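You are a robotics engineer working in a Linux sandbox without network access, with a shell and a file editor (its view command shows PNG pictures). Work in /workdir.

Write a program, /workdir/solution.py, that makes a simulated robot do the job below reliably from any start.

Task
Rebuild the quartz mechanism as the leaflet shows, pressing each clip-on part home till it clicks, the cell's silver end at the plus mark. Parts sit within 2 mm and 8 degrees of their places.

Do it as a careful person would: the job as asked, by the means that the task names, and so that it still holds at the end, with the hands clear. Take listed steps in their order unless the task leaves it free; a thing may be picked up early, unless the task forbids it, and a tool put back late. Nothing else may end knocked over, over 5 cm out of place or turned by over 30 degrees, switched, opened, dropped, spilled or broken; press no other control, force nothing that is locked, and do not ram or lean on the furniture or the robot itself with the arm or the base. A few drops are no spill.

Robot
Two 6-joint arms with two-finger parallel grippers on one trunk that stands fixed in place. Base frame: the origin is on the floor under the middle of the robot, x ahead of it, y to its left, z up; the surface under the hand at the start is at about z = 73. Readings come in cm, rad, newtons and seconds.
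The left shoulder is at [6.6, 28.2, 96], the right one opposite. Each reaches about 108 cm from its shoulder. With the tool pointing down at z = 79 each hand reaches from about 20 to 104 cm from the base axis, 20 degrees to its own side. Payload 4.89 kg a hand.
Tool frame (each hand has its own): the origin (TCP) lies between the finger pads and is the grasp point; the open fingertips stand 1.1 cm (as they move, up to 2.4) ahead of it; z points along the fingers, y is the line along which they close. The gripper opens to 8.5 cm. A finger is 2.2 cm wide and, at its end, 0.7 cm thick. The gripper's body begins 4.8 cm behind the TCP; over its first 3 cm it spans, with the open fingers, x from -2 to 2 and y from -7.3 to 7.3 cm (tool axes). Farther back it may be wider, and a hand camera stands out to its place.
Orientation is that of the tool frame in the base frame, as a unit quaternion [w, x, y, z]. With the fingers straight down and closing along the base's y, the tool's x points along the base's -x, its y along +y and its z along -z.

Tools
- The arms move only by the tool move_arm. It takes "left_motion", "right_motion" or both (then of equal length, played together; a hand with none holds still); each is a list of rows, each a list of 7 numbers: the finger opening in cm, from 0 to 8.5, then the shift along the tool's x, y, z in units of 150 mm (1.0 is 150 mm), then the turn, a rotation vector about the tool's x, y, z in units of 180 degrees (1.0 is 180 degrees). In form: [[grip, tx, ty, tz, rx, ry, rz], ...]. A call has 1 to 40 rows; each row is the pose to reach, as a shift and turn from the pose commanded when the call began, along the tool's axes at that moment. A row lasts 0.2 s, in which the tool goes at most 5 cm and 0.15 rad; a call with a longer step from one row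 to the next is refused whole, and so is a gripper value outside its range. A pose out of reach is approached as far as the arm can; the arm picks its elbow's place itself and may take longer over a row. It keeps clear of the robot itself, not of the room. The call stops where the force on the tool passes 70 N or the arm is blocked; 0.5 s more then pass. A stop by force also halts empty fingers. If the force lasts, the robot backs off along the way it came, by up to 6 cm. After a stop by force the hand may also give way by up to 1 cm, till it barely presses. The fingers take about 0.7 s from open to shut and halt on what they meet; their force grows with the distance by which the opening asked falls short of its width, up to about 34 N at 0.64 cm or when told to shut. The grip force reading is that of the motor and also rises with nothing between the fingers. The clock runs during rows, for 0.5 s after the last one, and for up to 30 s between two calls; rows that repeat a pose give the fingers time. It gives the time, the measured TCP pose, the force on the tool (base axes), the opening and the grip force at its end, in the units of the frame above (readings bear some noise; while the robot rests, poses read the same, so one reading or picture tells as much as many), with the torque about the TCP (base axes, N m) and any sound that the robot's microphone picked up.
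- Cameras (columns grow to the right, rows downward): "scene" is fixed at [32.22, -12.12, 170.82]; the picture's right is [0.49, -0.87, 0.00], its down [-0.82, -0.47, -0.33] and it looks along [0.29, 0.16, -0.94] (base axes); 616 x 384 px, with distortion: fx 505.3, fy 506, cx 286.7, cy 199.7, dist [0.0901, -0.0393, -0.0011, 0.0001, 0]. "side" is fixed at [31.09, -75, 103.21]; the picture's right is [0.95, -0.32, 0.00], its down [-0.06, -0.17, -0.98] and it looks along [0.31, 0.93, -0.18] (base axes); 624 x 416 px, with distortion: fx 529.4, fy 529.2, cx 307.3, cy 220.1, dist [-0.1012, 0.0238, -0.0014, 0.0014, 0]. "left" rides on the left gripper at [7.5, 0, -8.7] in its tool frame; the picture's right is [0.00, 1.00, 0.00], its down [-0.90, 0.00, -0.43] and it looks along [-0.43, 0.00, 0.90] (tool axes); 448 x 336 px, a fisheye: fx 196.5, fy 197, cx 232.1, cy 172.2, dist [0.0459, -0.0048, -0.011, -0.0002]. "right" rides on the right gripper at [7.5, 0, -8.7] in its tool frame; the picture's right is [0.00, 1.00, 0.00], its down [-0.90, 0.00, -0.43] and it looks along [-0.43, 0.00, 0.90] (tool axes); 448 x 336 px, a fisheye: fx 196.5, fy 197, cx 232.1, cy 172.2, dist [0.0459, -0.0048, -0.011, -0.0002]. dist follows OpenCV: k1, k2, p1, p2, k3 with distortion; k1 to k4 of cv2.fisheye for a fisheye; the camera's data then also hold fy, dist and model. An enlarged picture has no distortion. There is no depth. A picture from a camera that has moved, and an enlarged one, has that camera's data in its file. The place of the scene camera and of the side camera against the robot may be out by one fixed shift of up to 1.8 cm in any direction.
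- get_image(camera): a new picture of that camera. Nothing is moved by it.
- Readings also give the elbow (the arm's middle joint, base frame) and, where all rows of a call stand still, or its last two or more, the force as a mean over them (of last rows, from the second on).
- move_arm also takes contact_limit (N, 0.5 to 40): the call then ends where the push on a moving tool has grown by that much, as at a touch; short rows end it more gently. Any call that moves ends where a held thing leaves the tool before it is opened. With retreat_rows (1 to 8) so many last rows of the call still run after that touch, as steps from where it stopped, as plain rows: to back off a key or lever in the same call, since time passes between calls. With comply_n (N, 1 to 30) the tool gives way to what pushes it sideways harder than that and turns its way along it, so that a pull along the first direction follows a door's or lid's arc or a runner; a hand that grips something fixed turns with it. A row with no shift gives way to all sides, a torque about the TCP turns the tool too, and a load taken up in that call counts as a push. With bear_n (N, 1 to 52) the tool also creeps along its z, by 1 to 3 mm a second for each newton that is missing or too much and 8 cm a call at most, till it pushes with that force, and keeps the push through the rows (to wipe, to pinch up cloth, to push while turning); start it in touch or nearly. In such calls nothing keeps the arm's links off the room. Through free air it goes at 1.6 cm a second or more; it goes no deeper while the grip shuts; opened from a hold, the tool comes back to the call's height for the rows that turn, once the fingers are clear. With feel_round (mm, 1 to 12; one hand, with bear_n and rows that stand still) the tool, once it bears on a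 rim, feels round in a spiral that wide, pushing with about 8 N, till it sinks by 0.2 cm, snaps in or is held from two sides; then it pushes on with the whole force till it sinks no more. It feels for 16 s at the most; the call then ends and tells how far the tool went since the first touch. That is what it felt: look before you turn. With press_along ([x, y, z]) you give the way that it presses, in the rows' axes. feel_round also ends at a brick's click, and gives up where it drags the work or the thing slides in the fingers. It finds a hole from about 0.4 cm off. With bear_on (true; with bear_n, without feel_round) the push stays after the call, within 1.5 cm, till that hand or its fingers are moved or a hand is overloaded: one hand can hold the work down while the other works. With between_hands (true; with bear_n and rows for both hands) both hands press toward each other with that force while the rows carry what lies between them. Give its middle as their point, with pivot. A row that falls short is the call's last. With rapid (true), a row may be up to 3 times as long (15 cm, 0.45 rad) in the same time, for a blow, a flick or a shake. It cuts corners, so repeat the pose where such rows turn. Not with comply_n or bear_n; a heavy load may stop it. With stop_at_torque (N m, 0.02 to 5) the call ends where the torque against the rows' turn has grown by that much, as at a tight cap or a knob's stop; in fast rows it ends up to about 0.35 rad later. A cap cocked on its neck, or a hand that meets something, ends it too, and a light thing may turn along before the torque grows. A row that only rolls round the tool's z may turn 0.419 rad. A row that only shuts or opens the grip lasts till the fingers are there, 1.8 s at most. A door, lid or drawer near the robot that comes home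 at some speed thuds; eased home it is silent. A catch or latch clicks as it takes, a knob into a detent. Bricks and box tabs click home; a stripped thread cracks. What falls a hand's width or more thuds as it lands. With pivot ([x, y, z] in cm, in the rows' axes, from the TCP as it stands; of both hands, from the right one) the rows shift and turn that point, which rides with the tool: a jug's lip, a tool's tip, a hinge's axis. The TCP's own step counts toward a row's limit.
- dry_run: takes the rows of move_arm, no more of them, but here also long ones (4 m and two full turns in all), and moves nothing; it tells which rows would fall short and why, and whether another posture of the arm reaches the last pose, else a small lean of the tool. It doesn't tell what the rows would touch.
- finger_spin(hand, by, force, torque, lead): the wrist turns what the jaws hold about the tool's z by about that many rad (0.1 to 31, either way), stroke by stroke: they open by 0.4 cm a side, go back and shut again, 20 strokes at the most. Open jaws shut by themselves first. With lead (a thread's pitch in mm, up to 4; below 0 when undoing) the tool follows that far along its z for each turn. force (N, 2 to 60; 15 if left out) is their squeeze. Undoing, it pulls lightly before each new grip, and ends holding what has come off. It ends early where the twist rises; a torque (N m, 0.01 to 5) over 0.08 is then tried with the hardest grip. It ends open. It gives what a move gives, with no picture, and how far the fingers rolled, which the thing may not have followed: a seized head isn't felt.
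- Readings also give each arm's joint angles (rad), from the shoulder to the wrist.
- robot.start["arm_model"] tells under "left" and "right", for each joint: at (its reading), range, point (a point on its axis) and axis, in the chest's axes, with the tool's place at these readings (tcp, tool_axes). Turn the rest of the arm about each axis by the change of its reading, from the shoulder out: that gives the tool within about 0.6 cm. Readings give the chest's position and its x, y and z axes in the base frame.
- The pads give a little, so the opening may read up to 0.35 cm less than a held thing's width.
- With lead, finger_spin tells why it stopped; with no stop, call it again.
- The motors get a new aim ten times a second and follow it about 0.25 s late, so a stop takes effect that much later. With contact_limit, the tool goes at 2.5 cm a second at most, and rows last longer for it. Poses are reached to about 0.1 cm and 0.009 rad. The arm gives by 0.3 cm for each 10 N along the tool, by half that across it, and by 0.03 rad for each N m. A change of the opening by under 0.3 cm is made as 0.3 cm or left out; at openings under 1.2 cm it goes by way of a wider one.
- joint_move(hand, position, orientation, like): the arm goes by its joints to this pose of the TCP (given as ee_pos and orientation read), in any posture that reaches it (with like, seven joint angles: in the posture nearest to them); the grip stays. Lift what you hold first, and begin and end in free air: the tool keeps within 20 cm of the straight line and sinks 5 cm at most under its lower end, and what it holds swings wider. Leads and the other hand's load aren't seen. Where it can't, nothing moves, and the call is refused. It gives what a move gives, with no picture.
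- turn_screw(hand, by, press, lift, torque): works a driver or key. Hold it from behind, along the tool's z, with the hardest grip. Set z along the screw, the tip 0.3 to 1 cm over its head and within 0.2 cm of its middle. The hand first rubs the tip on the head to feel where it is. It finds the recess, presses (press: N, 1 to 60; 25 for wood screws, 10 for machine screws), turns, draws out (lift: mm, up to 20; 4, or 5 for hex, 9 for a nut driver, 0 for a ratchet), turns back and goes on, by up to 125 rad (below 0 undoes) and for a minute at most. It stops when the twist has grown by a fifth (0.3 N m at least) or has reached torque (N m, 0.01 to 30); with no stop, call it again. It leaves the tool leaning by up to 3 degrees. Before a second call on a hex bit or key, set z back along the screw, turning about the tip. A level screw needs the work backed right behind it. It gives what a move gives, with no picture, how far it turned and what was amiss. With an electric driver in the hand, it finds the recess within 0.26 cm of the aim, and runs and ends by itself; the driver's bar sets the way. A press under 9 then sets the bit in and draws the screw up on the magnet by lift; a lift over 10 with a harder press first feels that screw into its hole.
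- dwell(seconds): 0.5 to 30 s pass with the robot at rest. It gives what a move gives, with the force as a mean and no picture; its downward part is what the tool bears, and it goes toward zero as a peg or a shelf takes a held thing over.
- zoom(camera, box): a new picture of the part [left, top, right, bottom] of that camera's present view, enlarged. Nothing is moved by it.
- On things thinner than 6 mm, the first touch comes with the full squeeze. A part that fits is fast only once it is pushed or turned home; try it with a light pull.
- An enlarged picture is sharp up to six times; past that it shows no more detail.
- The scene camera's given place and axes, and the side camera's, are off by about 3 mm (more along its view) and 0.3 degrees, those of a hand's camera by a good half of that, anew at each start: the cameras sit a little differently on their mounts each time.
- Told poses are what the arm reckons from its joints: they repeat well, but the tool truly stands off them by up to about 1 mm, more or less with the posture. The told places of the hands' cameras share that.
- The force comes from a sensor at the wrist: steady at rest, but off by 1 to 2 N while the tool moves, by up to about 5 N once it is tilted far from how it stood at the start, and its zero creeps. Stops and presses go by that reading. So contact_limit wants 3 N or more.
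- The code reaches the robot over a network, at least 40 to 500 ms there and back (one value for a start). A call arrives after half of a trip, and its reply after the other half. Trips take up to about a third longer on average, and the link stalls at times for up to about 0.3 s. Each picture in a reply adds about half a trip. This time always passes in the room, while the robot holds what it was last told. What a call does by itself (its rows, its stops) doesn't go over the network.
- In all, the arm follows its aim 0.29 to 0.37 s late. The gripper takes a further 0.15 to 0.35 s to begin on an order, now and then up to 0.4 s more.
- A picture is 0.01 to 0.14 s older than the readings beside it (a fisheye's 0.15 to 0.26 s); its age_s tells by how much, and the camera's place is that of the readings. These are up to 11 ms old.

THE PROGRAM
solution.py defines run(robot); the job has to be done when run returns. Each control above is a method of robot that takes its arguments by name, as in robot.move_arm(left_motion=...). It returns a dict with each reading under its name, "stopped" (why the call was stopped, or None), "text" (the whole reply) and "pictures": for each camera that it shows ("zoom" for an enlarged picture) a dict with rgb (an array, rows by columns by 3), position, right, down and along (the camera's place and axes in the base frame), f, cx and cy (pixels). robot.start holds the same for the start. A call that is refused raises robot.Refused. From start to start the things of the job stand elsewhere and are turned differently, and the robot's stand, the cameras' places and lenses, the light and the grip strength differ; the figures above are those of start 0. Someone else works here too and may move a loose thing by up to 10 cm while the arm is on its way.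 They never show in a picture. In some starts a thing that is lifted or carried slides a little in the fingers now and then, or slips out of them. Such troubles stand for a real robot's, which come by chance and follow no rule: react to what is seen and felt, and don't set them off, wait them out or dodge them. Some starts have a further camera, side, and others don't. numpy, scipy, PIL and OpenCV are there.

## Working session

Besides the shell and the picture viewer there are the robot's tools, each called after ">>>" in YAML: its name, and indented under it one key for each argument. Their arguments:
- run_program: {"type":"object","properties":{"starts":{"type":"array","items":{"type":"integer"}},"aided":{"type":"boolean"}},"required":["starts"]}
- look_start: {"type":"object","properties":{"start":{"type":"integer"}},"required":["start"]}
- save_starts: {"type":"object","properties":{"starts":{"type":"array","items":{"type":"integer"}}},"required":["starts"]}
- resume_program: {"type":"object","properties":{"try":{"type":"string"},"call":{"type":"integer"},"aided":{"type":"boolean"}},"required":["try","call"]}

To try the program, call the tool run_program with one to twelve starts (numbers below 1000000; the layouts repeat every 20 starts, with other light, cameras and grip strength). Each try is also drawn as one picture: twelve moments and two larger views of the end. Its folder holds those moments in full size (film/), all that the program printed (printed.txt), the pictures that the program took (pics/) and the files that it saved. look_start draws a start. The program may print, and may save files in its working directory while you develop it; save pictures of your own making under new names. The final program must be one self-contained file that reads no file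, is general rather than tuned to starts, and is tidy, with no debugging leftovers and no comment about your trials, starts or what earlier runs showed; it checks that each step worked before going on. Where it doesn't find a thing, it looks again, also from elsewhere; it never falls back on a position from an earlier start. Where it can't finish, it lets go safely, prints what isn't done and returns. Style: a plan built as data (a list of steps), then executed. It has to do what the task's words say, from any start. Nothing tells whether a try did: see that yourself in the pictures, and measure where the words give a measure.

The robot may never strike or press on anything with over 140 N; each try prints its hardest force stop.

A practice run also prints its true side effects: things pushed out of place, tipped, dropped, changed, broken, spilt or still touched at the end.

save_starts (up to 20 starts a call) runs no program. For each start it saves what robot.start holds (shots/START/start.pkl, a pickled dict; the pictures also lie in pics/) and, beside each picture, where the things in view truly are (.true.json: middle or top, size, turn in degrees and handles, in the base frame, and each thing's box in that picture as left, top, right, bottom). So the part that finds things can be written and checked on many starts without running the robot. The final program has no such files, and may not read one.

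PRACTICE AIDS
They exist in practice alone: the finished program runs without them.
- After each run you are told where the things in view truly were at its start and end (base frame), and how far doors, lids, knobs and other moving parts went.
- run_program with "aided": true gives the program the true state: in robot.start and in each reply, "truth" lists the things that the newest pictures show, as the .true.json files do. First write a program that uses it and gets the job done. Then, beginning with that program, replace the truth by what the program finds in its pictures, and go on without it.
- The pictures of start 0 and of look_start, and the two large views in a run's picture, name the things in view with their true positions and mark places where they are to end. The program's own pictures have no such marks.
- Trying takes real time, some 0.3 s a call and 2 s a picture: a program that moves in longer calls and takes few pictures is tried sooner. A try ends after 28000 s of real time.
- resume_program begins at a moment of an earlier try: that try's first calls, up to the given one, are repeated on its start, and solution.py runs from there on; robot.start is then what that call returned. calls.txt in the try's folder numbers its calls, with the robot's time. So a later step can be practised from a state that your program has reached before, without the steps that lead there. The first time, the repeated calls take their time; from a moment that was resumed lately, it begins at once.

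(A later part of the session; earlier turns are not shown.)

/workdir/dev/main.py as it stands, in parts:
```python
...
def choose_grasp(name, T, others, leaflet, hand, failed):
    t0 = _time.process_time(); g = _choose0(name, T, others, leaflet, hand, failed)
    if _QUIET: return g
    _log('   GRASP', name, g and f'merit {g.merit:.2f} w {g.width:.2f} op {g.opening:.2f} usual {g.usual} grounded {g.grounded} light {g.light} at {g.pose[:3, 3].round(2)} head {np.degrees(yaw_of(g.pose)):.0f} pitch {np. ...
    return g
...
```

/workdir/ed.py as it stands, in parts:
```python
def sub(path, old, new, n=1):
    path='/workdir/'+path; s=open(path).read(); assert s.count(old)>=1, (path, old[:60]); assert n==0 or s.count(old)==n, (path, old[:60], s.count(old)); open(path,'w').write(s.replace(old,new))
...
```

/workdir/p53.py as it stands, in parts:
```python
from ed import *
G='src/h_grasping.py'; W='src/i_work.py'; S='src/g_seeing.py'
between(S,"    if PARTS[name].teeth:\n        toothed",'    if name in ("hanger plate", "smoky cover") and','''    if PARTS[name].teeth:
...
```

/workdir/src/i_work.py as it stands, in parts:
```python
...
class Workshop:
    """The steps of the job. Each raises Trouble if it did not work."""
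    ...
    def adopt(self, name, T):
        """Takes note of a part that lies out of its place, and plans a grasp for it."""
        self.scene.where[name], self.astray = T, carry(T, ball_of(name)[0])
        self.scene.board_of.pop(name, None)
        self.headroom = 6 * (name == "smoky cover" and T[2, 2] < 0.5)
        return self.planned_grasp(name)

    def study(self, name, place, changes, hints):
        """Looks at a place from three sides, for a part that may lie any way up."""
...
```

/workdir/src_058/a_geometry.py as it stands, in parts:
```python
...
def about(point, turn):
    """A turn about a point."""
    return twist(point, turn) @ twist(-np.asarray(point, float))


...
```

```bash
cd /workdir; cp -r src src_059; ls dev; cat dev/e5.py dev/f1.py; grep -h "did not click" runs/0[45]*/printed.txt | sort | uniq -c; grep -l "hanger.*click" runs/0[45]*/log.txt
```

```text
e1.py
e10.py
e2.py
e3.py
e4.py
e5.py
e6.py
e7.py
e8.py
e9.py
f1.py
f2.py
f3.py
main.py
t1.py
t2.py
t3.py
t4.py
t5.py
t6.py
t7.py
t8.py
trace.py
# every chosen part is let fall once on its way; a part that is given up is skipped
import random as _random
_rnd, _todo = _random.Random(), []
_travel0 = Workshop.travel
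def _travel(self, h, goal, **o):
    step = _sys._getframe(1).f_code.co_name; name = _sys._getframe(1).f_locals.get('name')
    if step in ('examine', 'line_up') and name in _todo and (step == 'line_up' or _rnd.random() < .6):
        _todo.remove(name); width = self.grasp.width
        h.go(above(h.aim, TRAVEL)); rows = h.line(h.aim, above(goal, TRAVEL), 2.0); k = max(int(_rnd.uniform(.15, 1) * len(rows)) - 2, 0); rows = rows[:k + 5]; rows += rows[-1:] * 3
        steps = [untwist(UPRIGHT @ inv(h.aim) @ T @ UPRIGHT) for T in rows]
        rep = h.robot.move_arm(**{h.side + '_motion': [[float(v) for v in (0 if i < k else min(width + .6, 8.5), *s[:3] / 15, *s[3:] / np.pi)] for i, s in enumerate(steps)]})
        h.read(rep); h.aim = h.at if rep['stopped'] else rows[-1]; h.grip = min(width + .6, 8.5)
        raise Trouble('DROPPED')
    return _travel0(self, h, goal, **o)
Workshop.travel = _travel
_began = {}
def _late(name): return _time.time() - _began.setdefault(name, _time.time()) > CAP
_track0 = Workshop.track_down
def _track(self, name):
    if _late(name): raise Trouble('TOO LONG')
    return _track0(self, name)
Workshop.track_down = _track
def _run0(robot):
    _rnd.seed(int(abs(sum(robot.start['pictures']['scene']['position'])) * 1000) + SEED); _todo.extend(DROPS or _rnd.sample(list(PARTS), COUNT))
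    shop, plan, failures, index = Workshop(robot), make_plan(), Counter(), 0
    plan = [s for s in plan if not ONLY or s.subject in ONLY or s.subject not in PARTS]
    def attempt(action, subject):
        try: getattr(shop, action)(subject); return True
        except (Trouble, robot.Refused) as trouble: _log('!!!!', f"{action} ({subject}): {trouble}"); return False
        except Exception: _log('!!!! CRASH', _tb.format_exc()); failures[subject] += 2; return False
    while index < len(plan):
        action, subject = plan[index]
        if action == 'take' and (subject == LAST or _time.time() - _T0 > TOTAL): break
        if action in WHILE_HELD and shop.held is None or attempt(action, subject): index += 1; continue
        failures[subject] += 1; attempt('recover', subject); subjects = [s.subject for s in plan]
        if failures[subject] >= 6 + (DROPS or []).count(subject) - 1 or _late(subject):
            attempt('put_back', subject); print('GAVE UP', subject); shop.astray = shop.held = None; shop.failed, shop.spots, shop.misses, shop.laid = [], [], 0, None; shop.scene.board_of.pop(subject, None)
            index = len(plan) - subjects[::-1].index(subject)
        else: index = subjects.index(subject)
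    attempt('clear_hands', None)
SEED, COUNT, LAST, DROPS, ONLY, CAP, TOTAL = 0, 16, None, None, None, 420, 2100
DROPS = ['circuit card', 'bridge plate', 'silver contact', 'gold contact', 'hanger plate']; ONLY = DROPS + ['smoky cover']
runs/049_start4/log.txt
```

```bash
cd /workdir; grep -n "hanger.*click" runs/049_start4/log.txt | cut -c1-200; grep -n "hanger" runs/049_start4/log.txt runs/050*/log.txt | grep -E "LOCATE|!!!!|TRUE" | cut -c1-210 | head -40; ls runs | grep -E "^050"
```

```text
1037:!!!! press_home (hanger plate): the hanger plate did not click
1108:!!!! press_home (hanger plate): the hanger plate did not click
1179:!!!! press_home (hanger plate): the hanger plate did not click
1251:!!!! press_home (hanger plate): the hanger plate did not click
runs/049_start4/log.txt:905:!!!! examine (hanger plate): DROPPED
runs/049_start4/log.txt:914:   LOCATE hanger plate pics [635, 637, 639] around [61.4 -8.8 74.2] sup 0.9 share 1.0 at [62.07 -8.89 72.92] tilt 0 TRUE ([62.1, -8.9, 73.1], 0) 16s
runs/049_start4/log.txt:925:!!!! take (hanger plate): the fingers missed the hanger plate
runs/049_start4/log.txt:934:   LOCATE hanger plate pics [653, 655, 657] around [61.3 -8.9 74.2] sup 0.89 share 1.0 at [62.08 -8.88 72.93] tilt 0 TRUE ([62.1, -8.9, 73.1], 0) 16s
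runs/049_start4/log.txt:965:   LOCATE hanger plate pics [680, 682, 684] around [ 57.4 -21.7  75.1] sup 0.48 share 0.8 at [ 59.69 -21.55  75.19] tilt 65 TRUE ([61.5, -21.6, 73.8], 153) 17s
runs/049_start4/log.txt:969:   LOCATE hanger plate pics [686, 688, 690] around [ 60.9 -21.3  74.2] sup 0.81 share 0.93 at [ 61.42 -21.6   73.66] tilt 28 TRUE ([61.5, -21.6, 73.8], 153) 16s
runs/049_start4/log.txt:1037:!!!! press_home (hanger plate): the hanger plate did not click
runs/049_start4/log.txt:1049:   LOCATE hanger plate pics [744, 746, 748] around [60.3  7.2 74.2] sup 0.86 share 0.95 at [60.4   7.67 74.29] tilt 17 TRUE ([60.4, 7.7, 74.4], 163) 16s
runs/049_start4/log.txt:1108:!!!! press_home (hanger plate): the hanger plate did not click
runs/049_start4/log.txt:1120:   LOCATE hanger plate pics [799, 801, 803] around [60.2  7.2 74.2] sup 0.87 share 0.95 at [60.4   7.66 74.33] tilt 14 TRUE ([60.4, 7.7, 74.5], 166) 15s
runs/049_start4/log.txt:1179:!!!! press_home (hanger plate): the hanger plate did not click
runs/049_start4/log.txt:1191:   LOCATE hanger plate pics [854, 856, 858] around [60.1  7.2 74.2] sup 0.85 share 0.92 at [60.41  7.66 74.27] tilt 17 TRUE ([60.4, 7.7, 74.4], 163) 17s
runs/049_start4/log.txt:1251:!!!! press_home (hanger plate): the hanger plate did not click
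runs/049_start4/log.txt:1258:!!!! GAVE UP hanger plate
runs/050_start6/log.txt:53:!!!! Not fitted: stator plate, rotor, copper coil, circuit card, white gear, yellow gear, blue gear, green gear, red gear, bridge plate, silver contact, gold contact, smoky cover, han
050_start6
```

```bash
cd /workdir; cat > e1.py <<'E'
from ed import *
sub('src/i_work.py','''        """Takes note of a part that lies out of its place, and plans a grasp for it."""
''','''        """Takes note of a part that lies out of its place, and plans a grasp for it.

        The hanger looks the same from both sides; if it will not click, it is taken to lie face down.
        """
        if name == "hanger plate" and self.pressed and len(self.failed) > 1:
            T = T @ about((0, 0, 0.07), (0, np.pi, 0))
''')
E
python3 e1.py; cat > dev/f4.py <<'E'
COUNT, ONLY, CAP = 0, ['smoky cover', 'hanger plate'], 800
_sight0, _once = Workshop.sight, []
def _sight(self, name):
    g = _sight0(self, name)
    if name == 'hanger plate' and not _once:
        _once.append(1); self.pressed, self.failed = True, [g, g]
        return self.adopt(name, self.scene.where[name])
    return g
Workshop.sight = _sight
E
python3 build.py main e5 f4
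```

```text
2493 lines
```

>>> run_program:
  starts: [1,2,3,4,5,6]
  aided: true

```text
start 1: the program ran to its end; ended at 298 s after 167 calls; force stops 0; side effects: none; picture: runs/060_start1/film.png
truly, at the start (base frame, cm): stator plate middle [59.0, -20.3, 75.0], turned -83.0 degrees; copper coil middle [51.4, -11.0, 75.5], turned -83.0 degrees; rotor middle [34.6, -2.2, 73.9], turned 129.0 degrees; white gear middle [38.4, 17.0, 73.8], turned 54.0 degrees; yellow gear middle [58.3, 18.9, 73.7], turned 177.0 degrees; blue gear middle [52.4, 28.8, 75.5], turned -90.0 degrees; red gear middle [52.4, 17.8, 75.4], turned -90.0 degrees; green gear middle [46.8, 23.3, 75.4], turned -90.0 degrees; circuit card middle [51.8, -16.2, 74.9], turned -83.0 degrees; bridge plate middle [57.6, -12.7, 75.0], turned -83.0 degrees; gold contact middle [52.7, -21.8, 74.9], turned -83.0 degrees; silver contact middle [53.2, -26.0, 74.9], turned -83.0 degrees; smoky cover middle [42.3, 37.5, 74.1], turned 173.0 degrees; setting wheel middle [36.7, -26.9, 73.6], turned -72.0 degrees; hanger plate middle [59.3, -25.4, 75.0], turned -83.0 degrees; red cell middle [35.7, -10.0, 73.7], turned -31.0 degrees
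truly, at the end (base frame, cm): stator plate middle [59.0, -20.3, 75.0], turned -83.0 degrees; copper coil middle [51.4, -11.0, 75.5], turned -83.0 degrees; rotor middle [34.6, -2.2, 73.9], turned 129.0 degrees; white gear middle [38.4, 17.0, 73.8], turned 54.0 degrees; yellow gear middle [58.3, 18.9, 73.7], turned 177.0 degrees; blue gear middle [52.4, 28.8, 75.5], turned -90.0 degrees; red gear middle [52.4, 17.8, 75.4], turned -90.0 degrees; green gear middle [46.8, 23.3, 75.4], turned -90.0 degrees; circuit card middle [51.8, -16.2, 74.9], turned -83.0 degrees; bridge plate middle [57.6, -12.7, 75.0], turned -83.0 degrees; gold contact middle [52.7, -21.8, 74.9], turned -83.0 degrees; silver contact middle [53.2, -26.0, 74.9], turned -83.0 degrees; smoky cover middle [52.3, 2.8, 76.0], turned -90.0 degrees; setting wheel middle [36.7, -26.9, 73.6], turned -72.0 degrees; hanger plate middle [72.1, -24.6, 73.1], turned -142.0 degrees; red cell middle [35.7, -10.0, 73.7], turned -31.0 degrees
GAVE UP hanger plate
sim time 297.9 cpu 82

start 2: the program ran to its end; ended at 583 s after 250 calls; force stops 0; side effects: none; picture: runs/060_start2/film.png
truly, at the start (base frame, cm): stator plate middle [53.0, -21.4, 75.0], turned -89.0 degrees; copper coil middle [46.4, -11.4, 75.5], turned -89.0 degrees; rotor middle [44.8, -3.9, 73.9], turned -10.0 degrees; white gear middle [37.0, 10.5, 73.8], turned -54.0 degrees; yellow gear middle [60.9, 26.9, 73.7], turned -63.0 degrees; blue gear middle [46.6, 29.5, 75.5], turned -91.0 degrees; red gear middle [46.5, 18.5, 75.4], turned -91.0 degrees; green gear middle [41.0, 24.0, 75.4], turned -91.0 degrees; circuit card middle [46.2, -16.6, 74.9], turned -89.0 degrees; bridge plate middle [52.4,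 -13.7, 75.0], turned -89.0 degrees; gold contact middle [46.6, -22.2, 74.9], turned -89.0 degrees; silver contact middle [46.7, -26.5, 74.9], turned -89.0 degrees; smoky cover middle [34.7, -1.8, 74.1], turned -90.0 degrees; setting wheel middle [59.9, -8.2, 73.6], turned 77.0 degrees; hanger plate middle [52.8, -26.5, 75.0], turned -89.0 degrees; red cell middle [33.8, -20.8, 73.7], turned -44.0 degrees
truly, at the end (base frame, cm): stator plate middle [53.0, -21.4, 75.0], turned -89.0 degrees; copper coil middle [46.4, -11.4, 75.5], turned -89.0 degrees; rotor middle [44.8, -3.9, 73.9], turned -10.0 degrees; white gear middle [37.0, 10.5, 73.8], turned -54.0 degrees; yellow gear middle [60.9, 26.9, 73.7], turned -63.0 degrees; blue gear middle [46.6, 29.5, 75.5], turned -91.0 degrees; red gear middle [46.5, 18.5, 75.4], turned -91.0 degrees; green gear middle [41.0, 24.0, 75.4], turned -91.0 degrees; circuit card middle [46.2, -16.6, 74.9], turned -89.0 degrees; bridge plate middle [52.4, -13.7, 75.0], turned -89.0 degrees; gold contact middle [46.6, -22.2, 74.9], turned -89.0 degrees; silver contact middle [46.7, -26.5, 74.9], turned -89.0 degrees; smoky cover middle [52.3, 2.8, 76.0], turned -90.0 degrees; setting wheel middle [59.9, -8.2, 73.6], turned 77.0 degrees; hanger plate middle [60.4, 2.8, 74.4], turned 90.0 degrees; red cell middle [33.8, -20.8, 73.7], turned -44.0 degrees
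GAVE UP hanger plate
sim time 583.4 cpu 148

start 3: the program ran to its end; ended at 1005 s after 428 calls; force stops 0; side effects: none; picture: runs/060_start3/film.png
truly, at the start (base frame, cm): stator plate middle [71.8, -19.5, 75.0], turned -101.0 degrees; copper coil middle [67.4, -8.4, 75.5], turned -101.0 degrees; rotor middle [53.1, 20.8, 73.9], turned 33.0 degrees; white gear middle [74.7, 2.7, 73.8], turned -53.0 degrees; yellow gear middle [68.2, 26.7, 73.7], turned 118.0 degrees; blue gear middle [62.4, 28.8, 75.5], turned -90.0 degrees; red gear middle [62.4, 17.8, 75.4], turned -90.0 degrees; green gear middle [56.8, 23.3, 75.4], turned -90.0 degrees; circuit card middle [66.2, -13.4, 74.9], turned -101.0 degrees; bridge plate middle [72.8, -11.8, 75.0], turned -101.0 degrees; gold contact middle [65.4, -19.0, 74.9], turned -101.0 degrees; silver contact middle [64.6, -23.2, 74.9], turned -101.0 degrees; smoky cover middle [47.7, -10.4, 74.1], turned 177.0 degrees; setting wheel middle [44.5, 9.7, 73.6], turned -17.0 degrees; hanger plate middle [70.6, -24.4, 75.0], turned -101.0 degrees; red cell middle [61.9, -27.5, 74.3], turned 91.0 degrees
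truly, at the end (base frame, cm): stator plate middle [71.6, -19.5, 75.0], turned -101.0 degrees; copper coil middle [67.3, -8.3, 75.5], turned -101.0 degrees; rotor middle [53.1, 20.8, 73.9], turned 33.0 degrees; white gear middle [74.7, 2.7, 73.8], turned -53.0 degrees; yellow gear middle [68.2, 26.7, 73.7], turned 118.0 degrees; blue gear middle [62.4, 28.8, 75.5], turned -90.0 degrees; red gear middle [62.4, 17.8, 75.4], turned -90.0 degrees; green gear middle [56.8, 23.3, 75.4], turned -90.0 degrees; circuit card middle [66.0, -13.4, 74.9], turned -101.0 degrees; bridge plate middle [72.7, -11.9, 75.0], turned -101.0 degrees; gold contact middle [65.2, -19.0, 74.9], turned -101.0 degrees; silver contact middle [64.4, -23.2, 74.9], turned -101.0 degrees; smoky cover middle [62.3, 2.8, 76.0], turned -90.0 degrees; setting wheel middle [44.5, 9.7, 73.6], turned -17.0 degrees; hanger plate middle [49.0, -10.8, 73.1], turned 135.0 degrees; red cell middle [61.5, -27.5, 74.2], turned 94.0 degrees
GAVE UP hanger plate
sim time 1005.1 cpu 278

start 4: the program ran to its end; ended at 866 s after 347 calls; force stops 0; side effects: none; picture: runs/060_start4/film.png
truly, at the start (base frame, cm): stator plate middle [57.1, -16.6, 75.0], turned -83.0 degrees; copper coil middle [49.5, -7.3, 75.5], turned -83.0 degrees; rotor middle [61.9, 9.6, 73.9], turned 100.0 degrees; white gear middle [64.4, 20.3, 73.8], turned 177.0 degrees; yellow gear middle [31.7, 10.0, 73.7], turned -169.0 degrees; blue gear middle [55.8, 39.4, 75.5], turned -81.0 degrees; red gear middle [57.6, 28.5, 75.4], turned -81.0 degrees; green gear middle [51.2, 33.1, 75.4], turned -81.0 degrees; circuit card middle [49.9, -12.5, 74.9], turned -83.0 degrees; bridge plate middle [55.7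, -8.9, 75.0], turned -83.0 degrees; gold contact middle [50.8, -18.1, 74.9], turned -83.0 degrees; silver contact middle [51.3, -22.3, 74.9], turned -83.0 degrees; smoky cover middle [39.2, 20.9, 74.1], turned -54.0 degrees; setting wheel middle [38.9, -0.4, 73.6], turned 146.0 degrees; hanger plate middle [57.4, -21.6, 75.0], turned -83.0 degrees; red cell middle [34.7, -16.6, 73.7], turned 45.0 degrees
truly, at the end (base frame, cm): stator plate middle [57.1, -16.6, 75.0], turned -83.0 degrees; copper coil middle [49.5, -7.3, 75.5], turned -83.0 degrees; rotor middle [61.9, 9.6, 73.9], turned 100.0 degrees; white gear middle [64.4, 20.3, 73.8], turned 177.0 degrees; yellow gear middle [31.7, 10.0, 73.7], turned -169.0 degrees; blue gear middle [55.8, 39.4, 75.5], turned -81.0 degrees; red gear middle [57.6, 28.5, 75.4], turned -81.0 degrees; green gear middle [51.2, 33.1, 75.4], turned -81.0 degrees; circuit card middle [49.9, -12.5, 74.9], turned -83.0 degrees; bridge plate middle [55.7, -8.9, 75.0], turned -83.0 degrees; gold contact middle [50.8, -18.1, 74.9], turned -83.0 degrees; silver contact middle [51.3, -22.3, 74.9], turned -83.0 degrees; smoky cover middle [52.3, 7.7, 76.4], turned -88.0 degrees; setting wheel middle [38.9, -0.4, 73.6], turned 146.0 degrees; hanger plate middle [69.5, -15.2, 73.1], turned 45.0 degrees; red cell middle [34.7, -16.6, 73.7], turned 45.0 degrees
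GAVE UP hanger plate
sim time 866.2 cpu 283

start 5: the program ran to its end; ended at 728 s after 277 calls; force stops 0; side effects: none; picture: runs/060_start5/film.png
truly, at the start (base frame, cm): stator plate middle [77.6, -17.0, 75.0], turned -93.0 degrees; copper coil middle [71.7, -6.5, 75.5], turned -93.0 degrees; rotor middle [78.2, 23.6, 73.9], turned 102.0 degrees; white gear middle [67.1, -1.0, 73.8], turned -62.0 degrees; yellow gear middle [72.3, 34.1, 74.7], turned 178.0 degrees; blue gear middle [68.9, 38.7, 75.5], turned -76.0 degrees; red gear middle [71.6, 28.0, 75.4], turned -76.0 degrees; green gear middle [64.8, 32.0, 75.4], turned -76.0 degrees; circuit card middle [71.2, -11.7, 74.9], turned -93.0 degrees; bridge plate middle [77.5, -9.2, 75.0], turned -93.0 degrees; gold contact middle [71.1, -17.4, 74.9], turned -93.0 degrees; silver contact middle [70.9, -21.6, 74.9], turned -93.0 degrees; smoky cover middle [58.6, 12.7, 74.1], turned 137.0 degrees; setting wheel middle [59.0, 3.8, 73.6], turned 108.0 degrees; hanger plate middle [77.0, -22.0, 75.0], turned -93.0 degrees; red cell middle [64.0, -14.7, 74.7], turned 11.0 degrees
truly, at the end (base frame, cm): stator plate middle [77.6, -17.0, 75.0], turned -93.0 degrees; copper coil middle [71.7, -6.5, 75.5], turned -93.0 degrees; rotor middle [78.2, 23.6, 73.9], turned 102.0 degrees; white gear middle [67.1, -1.0, 73.8], turned -62.0 degrees; yellow gear middle [72.3, 34.1, 74.7], turned 178.0 degrees; blue gear middle [68.9, 38.7, 75.5], turned -76.0 degrees; red gear middle [71.6, 28.0, 75.4], turned -76.0 degrees; green gear middle [64.8, 32.0, 75.4], turned -76.0 degrees; circuit card middle [71.2, -11.7, 74.9], turned -93.0 degrees; bridge plate middle [77.5, -9.2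, 75.0], turned -93.0 degrees; gold contact middle [71.1, -17.4, 74.9], turned -93.0 degrees; silver contact middle [70.9, -21.6, 74.9], turned -93.0 degrees; smoky cover middle [72.3, 7.7, 76.0], turned -90.0 degrees; setting wheel middle [59.0, 3.8, 73.6], turned 108.0 degrees; hanger plate middle [63.2, -7.9, 73.7], turned 87.0 degrees; red cell middle [64.0, -14.5, 74.7], turned 11.0 degrees
GAVE UP hanger plate
sim time 727.5 cpu 231

start 6: the program ran to its end; ended at 578 s after 267 calls; force stops 0; side effects: none; picture: runs/060_start6/film.png
truly, at the start (base frame, cm): stator plate middle [65.2, -17.7, 75.0], turned -87.0 degrees; copper coil middle [58.2, -8.0, 75.5], turned -87.0 degrees; rotor middle [73.6, 0.9, 73.9], turned 68.0 degrees; white gear middle [59.3, 40.5, 73.8], turned 121.0 degrees; yellow gear middle [70.5, 18.5, 73.7], turned -74.0 degrees; blue gear middle [71.2, 38.0, 75.5], turned -91.0 degrees; red gear middle [71.1, 27.0, 75.4], turned -91.0 degrees; green gear middle [65.6, 32.6, 75.4], turned -91.0 degrees; circuit card middle [58.3, -13.2, 74.9], turned -87.0 degrees; bridge plate middle [64.3, -10.0, 75.0], turned -87.0 degrees; gold contact middle [58.8, -18.8, 74.9], turned -87.0 degrees; silver contact middle [59.1, -23.0, 74.9], turned -87.0 degrees; smoky cover middle [52.0, 20.7, 74.1], turned 157.0 degrees; setting wheel middle [75.0, -17.0, 73.6], turned -88.0 degrees; hanger plate middle [65.2, -22.8, 75.0], turned -87.0 degrees; red cell middle [46.6, -5.8, 73.7], turned 124.0 degrees
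truly, at the end (base frame, cm): stator plate middle [65.2, -17.7, 75.0], turned -87.0 degrees; copper coil middle [58.2, -8.0, 75.5], turned -87.0 degrees; rotor middle [73.6, 0.9, 73.9], turned 68.0 degrees; white gear middle [59.3, 40.5, 73.8], turned 121.0 degrees; yellow gear middle [70.5, 18.5, 73.7], turned -74.0 degrees; blue gear middle [71.2, 38.0, 75.5], turned -91.0 degrees; red gear middle [71.1, 27.0, 75.4], turned -91.0 degrees; green gear middle [65.6, 32.6, 75.4], turned -91.0 degrees; circuit card middle [58.3, -13.2, 74.9], turned -87.0 degrees; bridge plate middle [64.3, -10.0, 75.0], turned -87.0 degrees; gold contact middle [58.8, -18.8, 74.9], turned -87.0 degrees; silver contact middle [59.1, -23.0, 74.9], turned -87.0 degrees; smoky cover middle [62.2, 7.8, 76.0], turned -90.0 degrees; setting wheel middle [75.0, -17.0, 73.6], turned -88.0 degrees; hanger plate middle [70.4, 7.8, 74.6], turned -89.0 degrees; red cell middle [46.6, -5.8, 73.7], turned 124.0 degrees
sim time 577.5 cpu 136
```

```bash
cd /workdir; for s in 1 2 3 4 5 6; do echo "--- $s"; grep -E "!!!!|LOCATE|GRASP |LAY h|snap" runs/060_start$s/log.txt | sed -E 's/pics \[[^]]*\] around \[[^]]*\]//; s/hanger plate//g; s/merit [0-9.]+ //; s/ at \[[^]]*\] head/ head/; s/^ c[0-9]+ .*heard/heard/; s/ [0-9]+s$//; s/grounded/G/; s/usual/U/; s/light/L/; s/False/-/g; s/True/+/g' | cut -c1-120 | head -34; done
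```

```text
--- 1
heard: snap
   GRASP  w 3.00 op 3.90 U - G - L - head -173 pitch 36 roll 0 lay 1.95
   LAY  cost 1.95  pitch -66 roll -2 tilt 78 drop 0.00
!!!! take (): the right arm fell short
   LOCATE   sup 0.15 share 0.25 at [ 57.83 -24.92  74.79] tilt 0 TRUE ([72.1, -24.6, 73.1], 180)
   LOCATE   sup 0.59 share 0.0 at [ 67.23 -20.58  74.92] tilt 63 TRUE ([72.1, -24.6, 73.1], 180)
!!!! take (): the  is not to be found
!!!! take (): there is no room beside the leaflet
!!!! take (): there is no room beside the leaflet
!!!! take (): there is no room beside the leaflet
!!!! GAVE UP 
--- 2
heard: snap
   GRASP  w 3.00 op 3.90 U - G - L - head 91 pitch 36 roll 0 lay 2.01
   LAY  cost 2.01  pitch -60 roll -12 tilt 82 drop 0.00
   LOCATE   sup 0.91 share 1.0 at [ 66.02 -25.07  72.97] tilt 0 TRUE ([66.1, -25.1, 73.1], 180)
   GRASP  w 3.00 op 3.50 U - G + L + head 117 pitch -48 roll 0 lay 0.16
   GRASP left_behind + [([66.0, -25.1, 73.1], 180)]
!!!! take (): the  was not lifted
   LOCATE   sup 0.9 share 1.0 at [ 65.94 -25.08  72.98] tilt 0 TRUE ([66.0, -25.1, 73.1], 180)
   GRASP  w 3.00 op 3.50 U - G + L + head 26 pitch -48 roll 0 lay 0.14
   GRASP left_behind + [([66.0, -25.1, 73.1], 180)]
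!!!! take (): the  was not lifted
   LOCATE   sup 0.9 share 0.99 at [ 65.97 -25.08  72.95] tilt 0 TRUE ([66.0, -25.1, 73.1], 180)
   GRASP  w 3.00 op 3.50 U - G + L + head -154 pitch 36 roll -0 lay 0.13
   GRASP push  96 (4.5, array([1.1, 0. , 0. ]))
   LOCATE   sup 0.9 share 0.99 at [ 65.98 -25.09  73.03] tilt 0 TRUE ([66.0, -25.1, 73.1], 180)
   GRASP  w 3.00 op 3.50 U - G + L + head -154 pitch 36 roll -0 lay 0.13
   GRASP left_behind + [([66.0, -25.1, 73.1], 180)]
!!!! take (): the  was not lifted
   LOCATE   sup 0.91 share 0.99 at [ 65.98 -25.07  72.93] tilt 0 TRUE ([66.0, -25.1, 73.1], 180)
   GRASP  w 3.00 op 3.50 U - G + L + head -64 pitch 36 roll -0 lay 0.15
   GRASP left_behind - [([65.9, -25.0, 75.2], 178)]
   LAY  cost 0.30 PROP pitch 36 roll 0 tilt 0 drop 0.18
!!!! take (): stopped in row 4 (right hand): the held thing left the tool; the commanded pose is now the measured one
   LOCATE   sup 0.92 share 0.99 at [ 66.59 -26.51  72.95] tilt 0 TRUE ([66.6, -26.5, 73.1], 180)
   GRASP  w 3.00 op 3.50 U - G + L + head 116 pitch -48 roll 0 lay 0.16
   GRASP left_behind - [([66.6, -26.5, 75.3], 180)]
   LAY  cost 0.31 PROP pitch -48 roll 0 tilt 0 drop 0.18
   LOCATE   sup 0.95 share 0.01 at [ 52.73 -26.49  74.88] tilt 0 TRUE ([52.8, -26.5, 75.0], 180)
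   GRASP  w 3.00 op 3.90 U + G - L - head -179 pitch -10 roll -0 lay 0.87
!!!! press_home (): the  did not click
!!!! GAVE UP 
--- 3
heard: snap
   GRASP  w 3.00 op 3.90 U - G - L - head 169 pitch 36 roll -0 lay 1.95
   LAY  cost 1.95  pitch -66 roll -2 tilt 78 drop 0.00
   LOCATE   sup 0.92 share 1.0 at [ 48.84 -12.23  72.97] tilt 1 TRUE ([48.9, -12.2, 73.1], 180)
   GRASP  w 3.00 op 3.50 U - G + L + head -5 pitch -47 roll -1 lay 0.17
   GRASP left_behind + [([48.9, -12.2, 73.1], 180)]
!!!! take (): the  was not lifted
   LOCATE   sup 0.94 share 1.0 at [ 48.84 -12.25  72.96] tilt 0 TRUE ([48.9, -12.2, 73.1], 180)
   GRASP  w 3.00 op 3.50 U - G + L + head 175 pitch -48 roll 0 lay 0.14
   GRASP left_behind - [([48.8, -12.2, 75.3], 180)]
   LAY  cost 0.28 PROP pitch -48 roll 0 tilt 0 drop 0.16
   LOCATE   sup 0.9 share 0.05 at [ 70.53 -24.57  74.9 ] tilt 1 TRUE ([70.6, -24.6, 75.0], 180)
   GRASP  w 3.00 op 3.90 U + G - L - head 169 pitch -11 roll 1 lay 0.87
!!!! press_home (): the  did not click
   LOCATE   sup 0.87 share 0.96 at [70.42  2.78 74.37] tilt 12 TRUE ([70.5, 2.8, 74.5], 167)
   GRASP  w 3.00 op 3.90 U - G - L - head -180 pitch 36 roll -0 lay 1.86
   LAY  cost 1.85  pitch -60 roll 0 tilt 72 drop 0.05
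   LOCATE   sup 0.93 share 1.0 at [ 48.81 -10.46  74.35] tilt 90 TRUE ([48.8, -10.4, 74.5], 90)
   GRASP  w 3.00 op 3.90 U - G - L - head -180 pitch 30 roll 0 lay 0.42
   LAY  cost 0.47 PROP pitch -60 roll 0 tilt 0 drop 0.26
   LOCATE   sup 0.92 share 1.0 at [ 48.86 -10.75  72.94] tilt 0 TRUE ([48.9, -10.7, 73.1], 180)
   GRASP  w 3.00 op 3.50 U - G + L + head -90 pitch -48 roll -0 lay 0.20
   GRASP left_behind - [([48.9, -10.8, 75.3], 180)]
   LAY  cost 0.30 PROP pitch -48 roll 0 tilt 0 drop 0.16
   LOCATE   sup 0.94 share 0.19 at [ 69.94 -24.38  74.84] tilt 0 TRUE ([70.0, -24.4, 75.0], 180)
   GRASP  w 3.00 op 3.90 U - G - L - head -91 pitch 0 roll -0 lay 0.62
   LAY  cost 0.58 PROP pitch -0 roll 0 tilt 0 drop 0.39
   LOCATE   sup 0.97 share 0.13 at [ 70.17 -24.52  74.87] tilt 0 TRUE ([70.2, -24.5, 75.0], 180)
   GRASP  w 3.00 op 3.90 U + G - L - head 169 pitch 10 roll 0 lay 0.84
!!!! press_home (): the  did not click
   LOCATE   sup 0.88 share 0.9 at [70.44  2.76 74.32] tilt 14 TRUE ([70.5, 2.8, 74.5], 166)
   GRASP  w 3.00 op 3.90 U - G - L - head -0 pitch -34 roll 0 lay 2.10
   LAY  cost 2.11  pitch 42 roll -9 tilt 89 drop 0.01
   LOCATE   sup 0.86 share 1.0 at [ 48.63 -10.76  74.4 ] tilt 90 TRUE ([48.7, -10.7, 74.5], 90)
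--- 4
heard: snap
   GRASP  w 3.00 op 3.90 U - G - L - head -173 pitch 36 roll 0 lay 1.95
   LAY  cost 1.95  pitch -66 roll -2 tilt 78 drop 0.00
   LOCATE   sup 0.98 share 0.95 at [ 70.21 -20.51  72.94] tilt 0 TRUE ([70.2, -20.5, 73.1], 180)
   GRASP  w 3.00 op 3.50 U - G + L + head -93 pitch -36 roll -0 lay 0.13
   GRASP left_behind - [([70.2, -20.6, 75.3], 180)]
   LAY  cost 0.30 PROP pitch -36 roll 0 tilt 0 drop 0.18
   LOCATE   sup 0.94 share 0.0 at [ 57.47 -21.65  74.82] tilt 0 TRUE ([57.5, -21.6, 75.0], 180)
   GRASP  w 3.00 op 3.90 U + G - L - head -173 pitch -10 roll 0 lay 0.85
!!!! press_home (): the  did not click
   LOCATE   sup 0.84 share 0.9 at [60.4   7.79 74.29] tilt 16 TRUE ([60.4, 7.8, 74.4], 163)
   GRASP  w 3.00 op 3.90 U - G - L - head -180 pitch 32 roll 0 lay 1.85
   LAY  cost 1.87  pitch -60 roll 0 tilt 72 drop 0.08
   LOCATE   sup 0.97 share 0.99 at [ 70.15 -20.53  72.91] tilt 0 TRUE ([70.2, -20.5, 73.1], 0)
   GRASP  w 3.00 op 3.50 U - G + L + head 89 pitch 36 roll 0 lay 0.15
   GRASP left_behind - [([79.0, -19.1, 73.1], 0)]
   LAY  cost 0.32 PROP pitch 36 roll 0 tilt 0 drop 0.19
   LOCATE   sup 0.0 share 0.0 at [ 70.18 -19.    73.27] tilt 0 TRUE ([79.0, -19.1, 73.1], 0)
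   LOCATE   sup 0.4 share 0.42 at [ 72.89 -31.86  74.81] tilt 90 TRUE ([79.0, -19.1, 73.1], 0)
   LOCATE   sup 0.41 share 0.42 at [ 68.66 -31.81  74.78] tilt 90 TRUE ([79.0, -19.1, 73.1], 0)
   LOCATE   sup 0.09 share 0.12 at [ 59.45 -19.94  75.86] tilt 0 TRUE ([79.0, -19.1, 73.1], 0)
   LOCATE   sup 0.41 share 0.43 at [ 62.63 -31.72  75.58] tilt 90 TRUE ([79.0, -19.1, 73.1], 0)
!!!! take (): the  is not to be found
   GRASP  None
!!!! take (): the fingers met something over the 
   LOCATE   sup 0.98 share 0.0 at [ 79.   -19.11  72.91] tilt 0 TRUE ([79.0, -19.1, 73.1], 0)
   GRASP  w 3.00 op 3.50 U - G + L + head 100 pitch -48 roll 0 lay 0.14
   GRASP left_behind - [([78.9, -19.0, 75.3], 0)]
   LAY  cost 0.31 PROP pitch -48 roll 0 tilt 0 drop 0.18
   LOCATE   sup 0.91 share 1.0 at [ 69.47 -15.15  72.95] tilt 0 TRUE ([69.5, -15.2, 73.1], 0)
   GRASP  w 3.00 op 3.50 U - G + L + head -90 pitch -48 roll -0 lay 0.20
!!!! take (): the fingers missed the 
   LOCATE   sup 0.95 share 1.0 at [ 69.38 -15.14  72.92] tilt 0 TRUE ([69.4, -15.1, 73.1], 0)
   GRASP  w 3.00 op 3.50 U - G + L + head 91 pitch -36 roll 0 lay 0.14
--- 5
heard: snap
   GRASP  w 3.00 op 3.90 U - G - L - head 177 pitch 36 roll -0 lay 1.95
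   LAY  cost 1.95  pitch -66 roll -2 tilt 78 drop 0.00
   LOCATE   sup 0.92 share 1.0 at [60.04 -2.58 73.09] tilt 0 TRUE ([60.0, -2.6, 73.1], 180)
   GRASP  w 3.00 op 3.50 U - G + L + head 174 pitch -48 roll -0 lay 0.13
   GRASP left_behind - [([59.9, -2.5, 75.3], 180)]
   LAY  cost 0.22 PROP pitch -48 roll 0 tilt 0 drop 0.12
   LOCATE   sup 0.39 share 0.0 at [ 79.09 -21.65  76.68] tilt 66 TRUE ([65.7, -9.4, 74.4], 168)
   LOCATE   sup 0.85 share 1.0 at [65.77 -9.38 74.34] tilt 12 TRUE ([65.7, -9.4, 74.4], 168)
   GRASP  w 3.00 op 3.90 U + G - L - head -93 pitch 2 roll -1 lay 0.68
!!!! line_up (): the right arm fell short
!!!! line_up (): the right arm fell short
!!!! line_up (): the right arm fell short
   LAY  cost 0.71  pitch -0 roll 0 tilt 11 drop 0.05
   LOCATE   sup 0.89 share 0.99 at [60.14 -1.14 73.12] tilt 0 TRUE ([60.1, -1.1, 73.1], 180)
   GRASP  w 3.00 op 3.50 U - G + L + head 45 pitch -48 roll 0 lay 0.15
   GRASP left_behind - [([60.1, -1.1, 75.2], 180)]
   LAY  cost 0.18 PROP pitch -48 roll 0 tilt 0 drop 0.09
   LOCATE   sup 0.13 share 0.19 at [ 75.86 -21.58  74.59] tilt 0 TRUE ([60.4, -2.2, 73.1], 180)
   LOCATE   sup 0.94 share 1.0 at [60.47 -2.18 73.02] tilt 0 TRUE ([60.4, -2.2, 73.1], 180)
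   GRASP  w 3.00 op 3.50 U - G + L + head 148 pitch 36 roll 0 lay 0.13
   GRASP left_behind - [([60.4, -2.2, 75.3], 179)]
   LAY  cost 0.20 PROP pitch 36 roll 0 tilt 0 drop 0.11
   LOCATE   sup 0.26 share 0.29 at [ 77.35 -21.91  73.6 ] tilt 0 TRUE ([60.9, -2.9, 73.1], 180)
   LOCATE   sup 0.89 share 1.0 at [60.9  -2.87 73.09] tilt 1 TRUE ([60.9, -2.9, 73.1], 180)
   GRASP  w 3.00 op 3.50 U - G + L + head 59 pitch -47 roll 0 lay 0.16
   GRASP left_behind - [([60.9, -2.8, 75.3], 179)]
   LAY  cost 0.24 PROP pitch -48 roll 0 tilt 0 drop 0.13
   LOCATE   sup 0.26 share 0.19 at [ 77.08 -21.9   74.82] tilt 0 TRUE ([63.2, -8.0, 73.7], 156)
   LOCATE   sup 0.84 share 1.0 at [63.24 -7.99 73.67] tilt 23 TRUE ([63.2, -8.0, 73.7], 156)
   GRASP  w 3.00 op 3.50 U + G + L + head 177 pitch 33 roll 0 lay 0.28
   GRASP left_behind + [([63.2, -8.0, 73.7], 156)]
!!!! take (): the  was not lifted
   LOCATE   sup 0.87 share 1.0 at [63.22 -7.96 73.72] tilt 26 TRUE ([63.2, -8.0, 73.7], 156)
--- 6
heard: snap
   GRASP  w 3.00 op 3.90 U - G - L - head -177 pitch 36 roll 0 lay 1.95
   LAY  cost 1.95  pitch -66 roll 0 tilt 78 drop -0.00
   LOCATE   sup 0.95 share 0.99 at [48.99  2.84 72.94] tilt 0 TRUE ([49.0, 2.8, 73.1], 180)
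   GRASP  w 3.00 op 3.50 U - G + L + head -1 pitch -48 roll -0 lay 0.13
   GRASP left_behind - [([49.0, 2.8, 75.2], 180)]
   LAY  cost 0.27 PROP pitch -48 roll 0 tilt 0 drop 0.15
   LOCATE   sup 0.89 share 0.0 at [ 65.24 -22.77  74.89] tilt 0 TRUE ([65.2, -22.8, 75.0], 180)
   GRASP  w 3.00 op 3.90 U + G - L - head -177 pitch -10 roll -0 lay 0.88
!!!! press_home (): the  did not click
   LOCATE   sup 0.85 share 0.89 at [70.46  7.74 74.33] tilt 17 TRUE ([70.5, 7.7, 74.4], 163)
   GRASP  w 3.00 op 3.90 U - G - L - head 180 pitch 31 roll -0 lay 1.86
   LAY  cost 1.85  pitch -60 roll 0 tilt 72 drop 0.03
   LOCATE   sup 0.94 share 1.0 at [48.95  5.86 72.95] tilt 0 TRUE ([48.9, 5.8, 73.1], 0)
   GRASP  w 3.00 op 3.50 U - G + L + head 90 pitch -48 roll 0 lay 0.20
   GRASP left_behind - [([48.9, 5.9, 75.3], 0)]
   LAY  cost 0.24 PROP pitch -48 roll 0 tilt 0 drop 0.13
   LOCATE   sup 0.93 share 0.98 at [48.2   6.83 72.93] tilt 0 TRUE ([48.2, 6.8, 73.1], 0)
   GRASP  w 3.00 op 3.50 U - G + L + head -52 pitch -48 roll -0 lay 0.13
   GRASP left_behind - [([48.2, 6.8, 75.3], 0)]
   LAY  cost 0.22 PROP pitch -48 roll 0 tilt 0 drop 0.12
   LOCATE   sup 0.9 share 0.0 at [ 65.29 -22.81  74.83] tilt 0 TRUE ([65.3, -22.8, 75.0], 0)
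   GRASP  w 3.00 op 3.90 U + G - L - head -176 pitch 10 roll 0 lay 0.82
heard: snap
```

```bash
cd /workdir; grep -n "" runs/060_start1/log.txt | sed -n '/LAY hanger/,$p' | grep -v "fit[0-9]" | cut -c1-170 | sed -n '1,22p;40,100p' | grep -v " find "; echo; grep -B4 -A1 "fell short" runs/060_start5/log.txt | grep -v "fit[0-9]" | cut -c1-220 | head -14
```

```text
162:   LAY hanger plate cost 1.95  pitch -66 roll -2 tilt 78 drop 0.00
163:   WORK 1.13 False [ 71.2 -23.7  75.5]
164:   WORK 1.13 False [ 38.1 -20.1  75.5]
165:   WORK 1.14 False [ 71.  -23.7  75.5]
166: c70 t130 r n40 g0.00  -> [72.4, -25.09, 99.17] gap 3.0 F [-0.1, -0.1, 2.3] 
167: c71 t133 r n11 g0.00  -> [72.4, -25.11, 78.5] gap 3.0 F [0.5, 0.1, 3.0] 
168: c72 t134 r n3 g0.00  -> [72.4, -25.13, 77.14] gap 3.0 F [0.52, -0.12, 2.19] 
169: c73 t135 r n2 g0.00 con3.0 -> [72.42, -25.15, 76.36] gap 3.0 F [0.0, 0.1, 4.7] 
170: c74 t137 r n2 g4.20  -> [72.43, -25.18, 76.34] gap 4.2 F [0.54, -0.31, 2.93] 
171: c75 t139 r n7 g4.20  -> [75.78, -29.46, 78.72] gap 4.2 F [0.5, -0.4, 2.7] 
172:   LAY at [ 71.08 -23.39  74.56] head 135
173: c76 t141 r n26 g8.50  -> [75.65, -29.4, 103.63] gap 8.52 F [1.1, -0.2, 1.7] 
174:!!!! take (hanger plate): the right arm fell short
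175:== recover hanger plate c76 t141 
176: c77 t143 r n4 g8.50  -> [75.42, -29.39, 104.55] gap 8.52 F [0.5, 0.0, 1.9] 
177:== take hanger plate c77 t143 rss 320 real 127
178: c78 t147 r n18 g8.50  -> [56.15, -11.54, 109.05] gap 8.52 F [-0.29, 0.01, -0.17] 
179:   PLACES pic 79 [[71.4, -24.3], [59.2, -24.5], [75.5, -25.1], [67.7, -22.3]] near [ 71.1 -23.4  74.6]
180: c80 t151 r n11 g8.50  -> [59.24, -24.52, 82.87] gap 8.52 F [-0.33, -0.14, 0.19] 
181: c82 t154 r n12 g8.50  -> [59.29, -24.52, 82.77] gap 8.52 F [-0.67, -0.22, 0.6] 
182: c84 t157 r n12 g8.50  -> [59.29, -24.51, 82.81] gap 8.52 F [-0.66, 0.66, 0.06] 
183:   LOCATE hanger plate pics [81, 83, 85] around [ 59.2 -24.5  74.2] sup 0.15 share 0.25 at [ 57.83 -24.92  74.79] tilt 0 TRUE ([72.1, -24.6, 73.1], 180) 16s
201:   LIKELIEST red cell 0.51 [ 35.7 -10.   73. ]
203:   LIKELIEST yellow gear 0.67 [58.2 18.8 73. ]
205:   LIKELIEST white gear 0.7 [38.3 17.  73. ]
207:   LIKELIEST setting wheel 0.6 [ 36.8 -26.7  73. ]
209:   LIKELIEST rotor 0.56 [34.7 -2.3 73. ]
211:   LIKELIEST hanger plate 0.0 None
212: c114 t228 r n9 g8.50  -> [45.44, -22.96, 109.03] gap 8.52 F [-0.43, 0.11, -0.33] 
213: c119 t232 r n10 g8.50  -> [70.96, -23.07, 109.04] gap 8.52 F [-0.54, -0.37, 0.31] 
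214: c124 t235 r n8 g8.50  -> [42.06, -42.02, 109.0] gap 8.52 F [-0.9, 0.1, 0.1] 
215: c125 t237 l n7 g8.50  -> [45.54, 30.89, 109.08] gap 8.49 F [1.06, -0.11, 0.35] 
216: c130 t240 l n10 g8.50  -> [71.01, 31.04, 108.97] gap 8.49 F [1.07, 0.01, 0.7] 
217: c135 t243 l n7 g8.50  -> [41.96, 41.92, 108.93] gap 8.49 F [1.5, -0.2, 0.3] 
221:   LIKELIEST red cell 0.34 [ 35.5 -10.   73. ]
223:   LIKELIEST yellow gear 0.69 [58.3 18.8 73. ]
225:   LIKELIEST white gear 0.7 [38.3 17.  73. ]
227:   LIKELIEST setting wheel 0.56 [ 36.7 -26.8  73. ]
229:   LIKELIEST rotor 0.63 [34.7 -3.  74. ]
231:   LIKELIEST hanger plate 0.0 None
232: c136 t256 r n12 g8.50  -> [52.5, -11.03, 108.97] gap 8.52 F [-0.52, 0.07, 0.42] 
233: c141 t259 r n11 g8.50  -> [78.01, -11.05, 109.0] gap 8.52 F [-0.08, -0.39, 0.25] 
234: c146 t263 r n11 g8.50  -> [41.98, -41.99, 109.04] gap 8.52 F [-0.5, -0.1, 0.5] 
235: c147 t266 l n10 g8.50  -> [52.49, 18.95, 108.99] gap 8.49 F [1.34, -0.19, 0.66] 
236: c152 t269 l n11 g8.50  -> [78.03, 19.01, 109.05] gap 8.49 F [1.23, -0.23, 0.62] 
237: c157 t273 l n10 g8.50  -> [41.93, 41.93, 109.14] gap 8.49 F [1.0, -0.8, 0.6] 
241:   LIKELIEST red cell 0.58 [35.7 -9.8 73. ]
243:   LIKELIEST yellow gear 0.67 [58.3 18.8 73. ]
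245:   LIKELIEST white gear 0.76 [38.3 17.  73. ]
247:   LIKELIEST setting wheel 0.69 [ 36.8 -26.7  73. ]
249:   LIKELIEST rotor 0.57 [34.7 -2.3 73. ]
251:   LIKELIEST hanger plate 0.14 [ 84.3 -29.5  75. ]
252: c158 t286 r n13 g8.50  -> [69.15, -13.45, 109.0] gap 8.52 F [-0.3, -0.31, -0.11] 
253:!!!! take (hanger plate): there is no room beside the leaflet
254:== recover hanger plate c159 t286 
255: c160 t288 r n4 g8.50  -> [69.2, -13.37, 109.99] gap 8.52 F [-0.1, -0.8, -0.9] 
256:== take hanger plate c160 t288 rss 336 real 294
257: c161 t290 r n5 g8.50  -> [69.18, -13.41, 109.09] gap 8.52 F [-0.35, -0.31, -0.16] 
258:!!!! take (hanger plate): there is no room beside the leaflet
259:== recover hanger plate c162 t290 
260: c163 t292 r n4 g8.50  -> [69.2, -13.43, 110.04] gap 8.52 F [-0.3, 0.5, 0.0] 
261:== take hanger plate c163 t292 rss 336 real 296

   TRUE [79.4, -2.2, 81.3] 177 inhand [ 0.03 -0.05 -2.13] seen [ 0.95  0.01 -2.26]
== line_up hanger plate c123 t281 
   HOME [80.818  7.715 76.62 ]
 c124 t283 r n13 g0.00  -> [80.41, 5.1, 83.38] gap 3.01 F [1.0, -0.1, 0.2] 
!!!! line_up (hanger plate): the right arm fell short
== recover hanger plate c124 t283 
--
   TRUE [79.6, -2.2, 81.4] 177 inhand [-0.02  0.02 -2.07] seen [ 0.95  0.01 -2.26]
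== line_up hanger plate c127 t288 
   HOME [80.819  7.712 76.62 ]
 c128 t290 r n11 g0.00  -> [80.38, 4.68, 83.4] gap 3.01 F [1.1, -0.1, 0.4] 
!!!! line_up (hanger plate): the right arm fell short
== recover hanger plate c128 t290 
--
```

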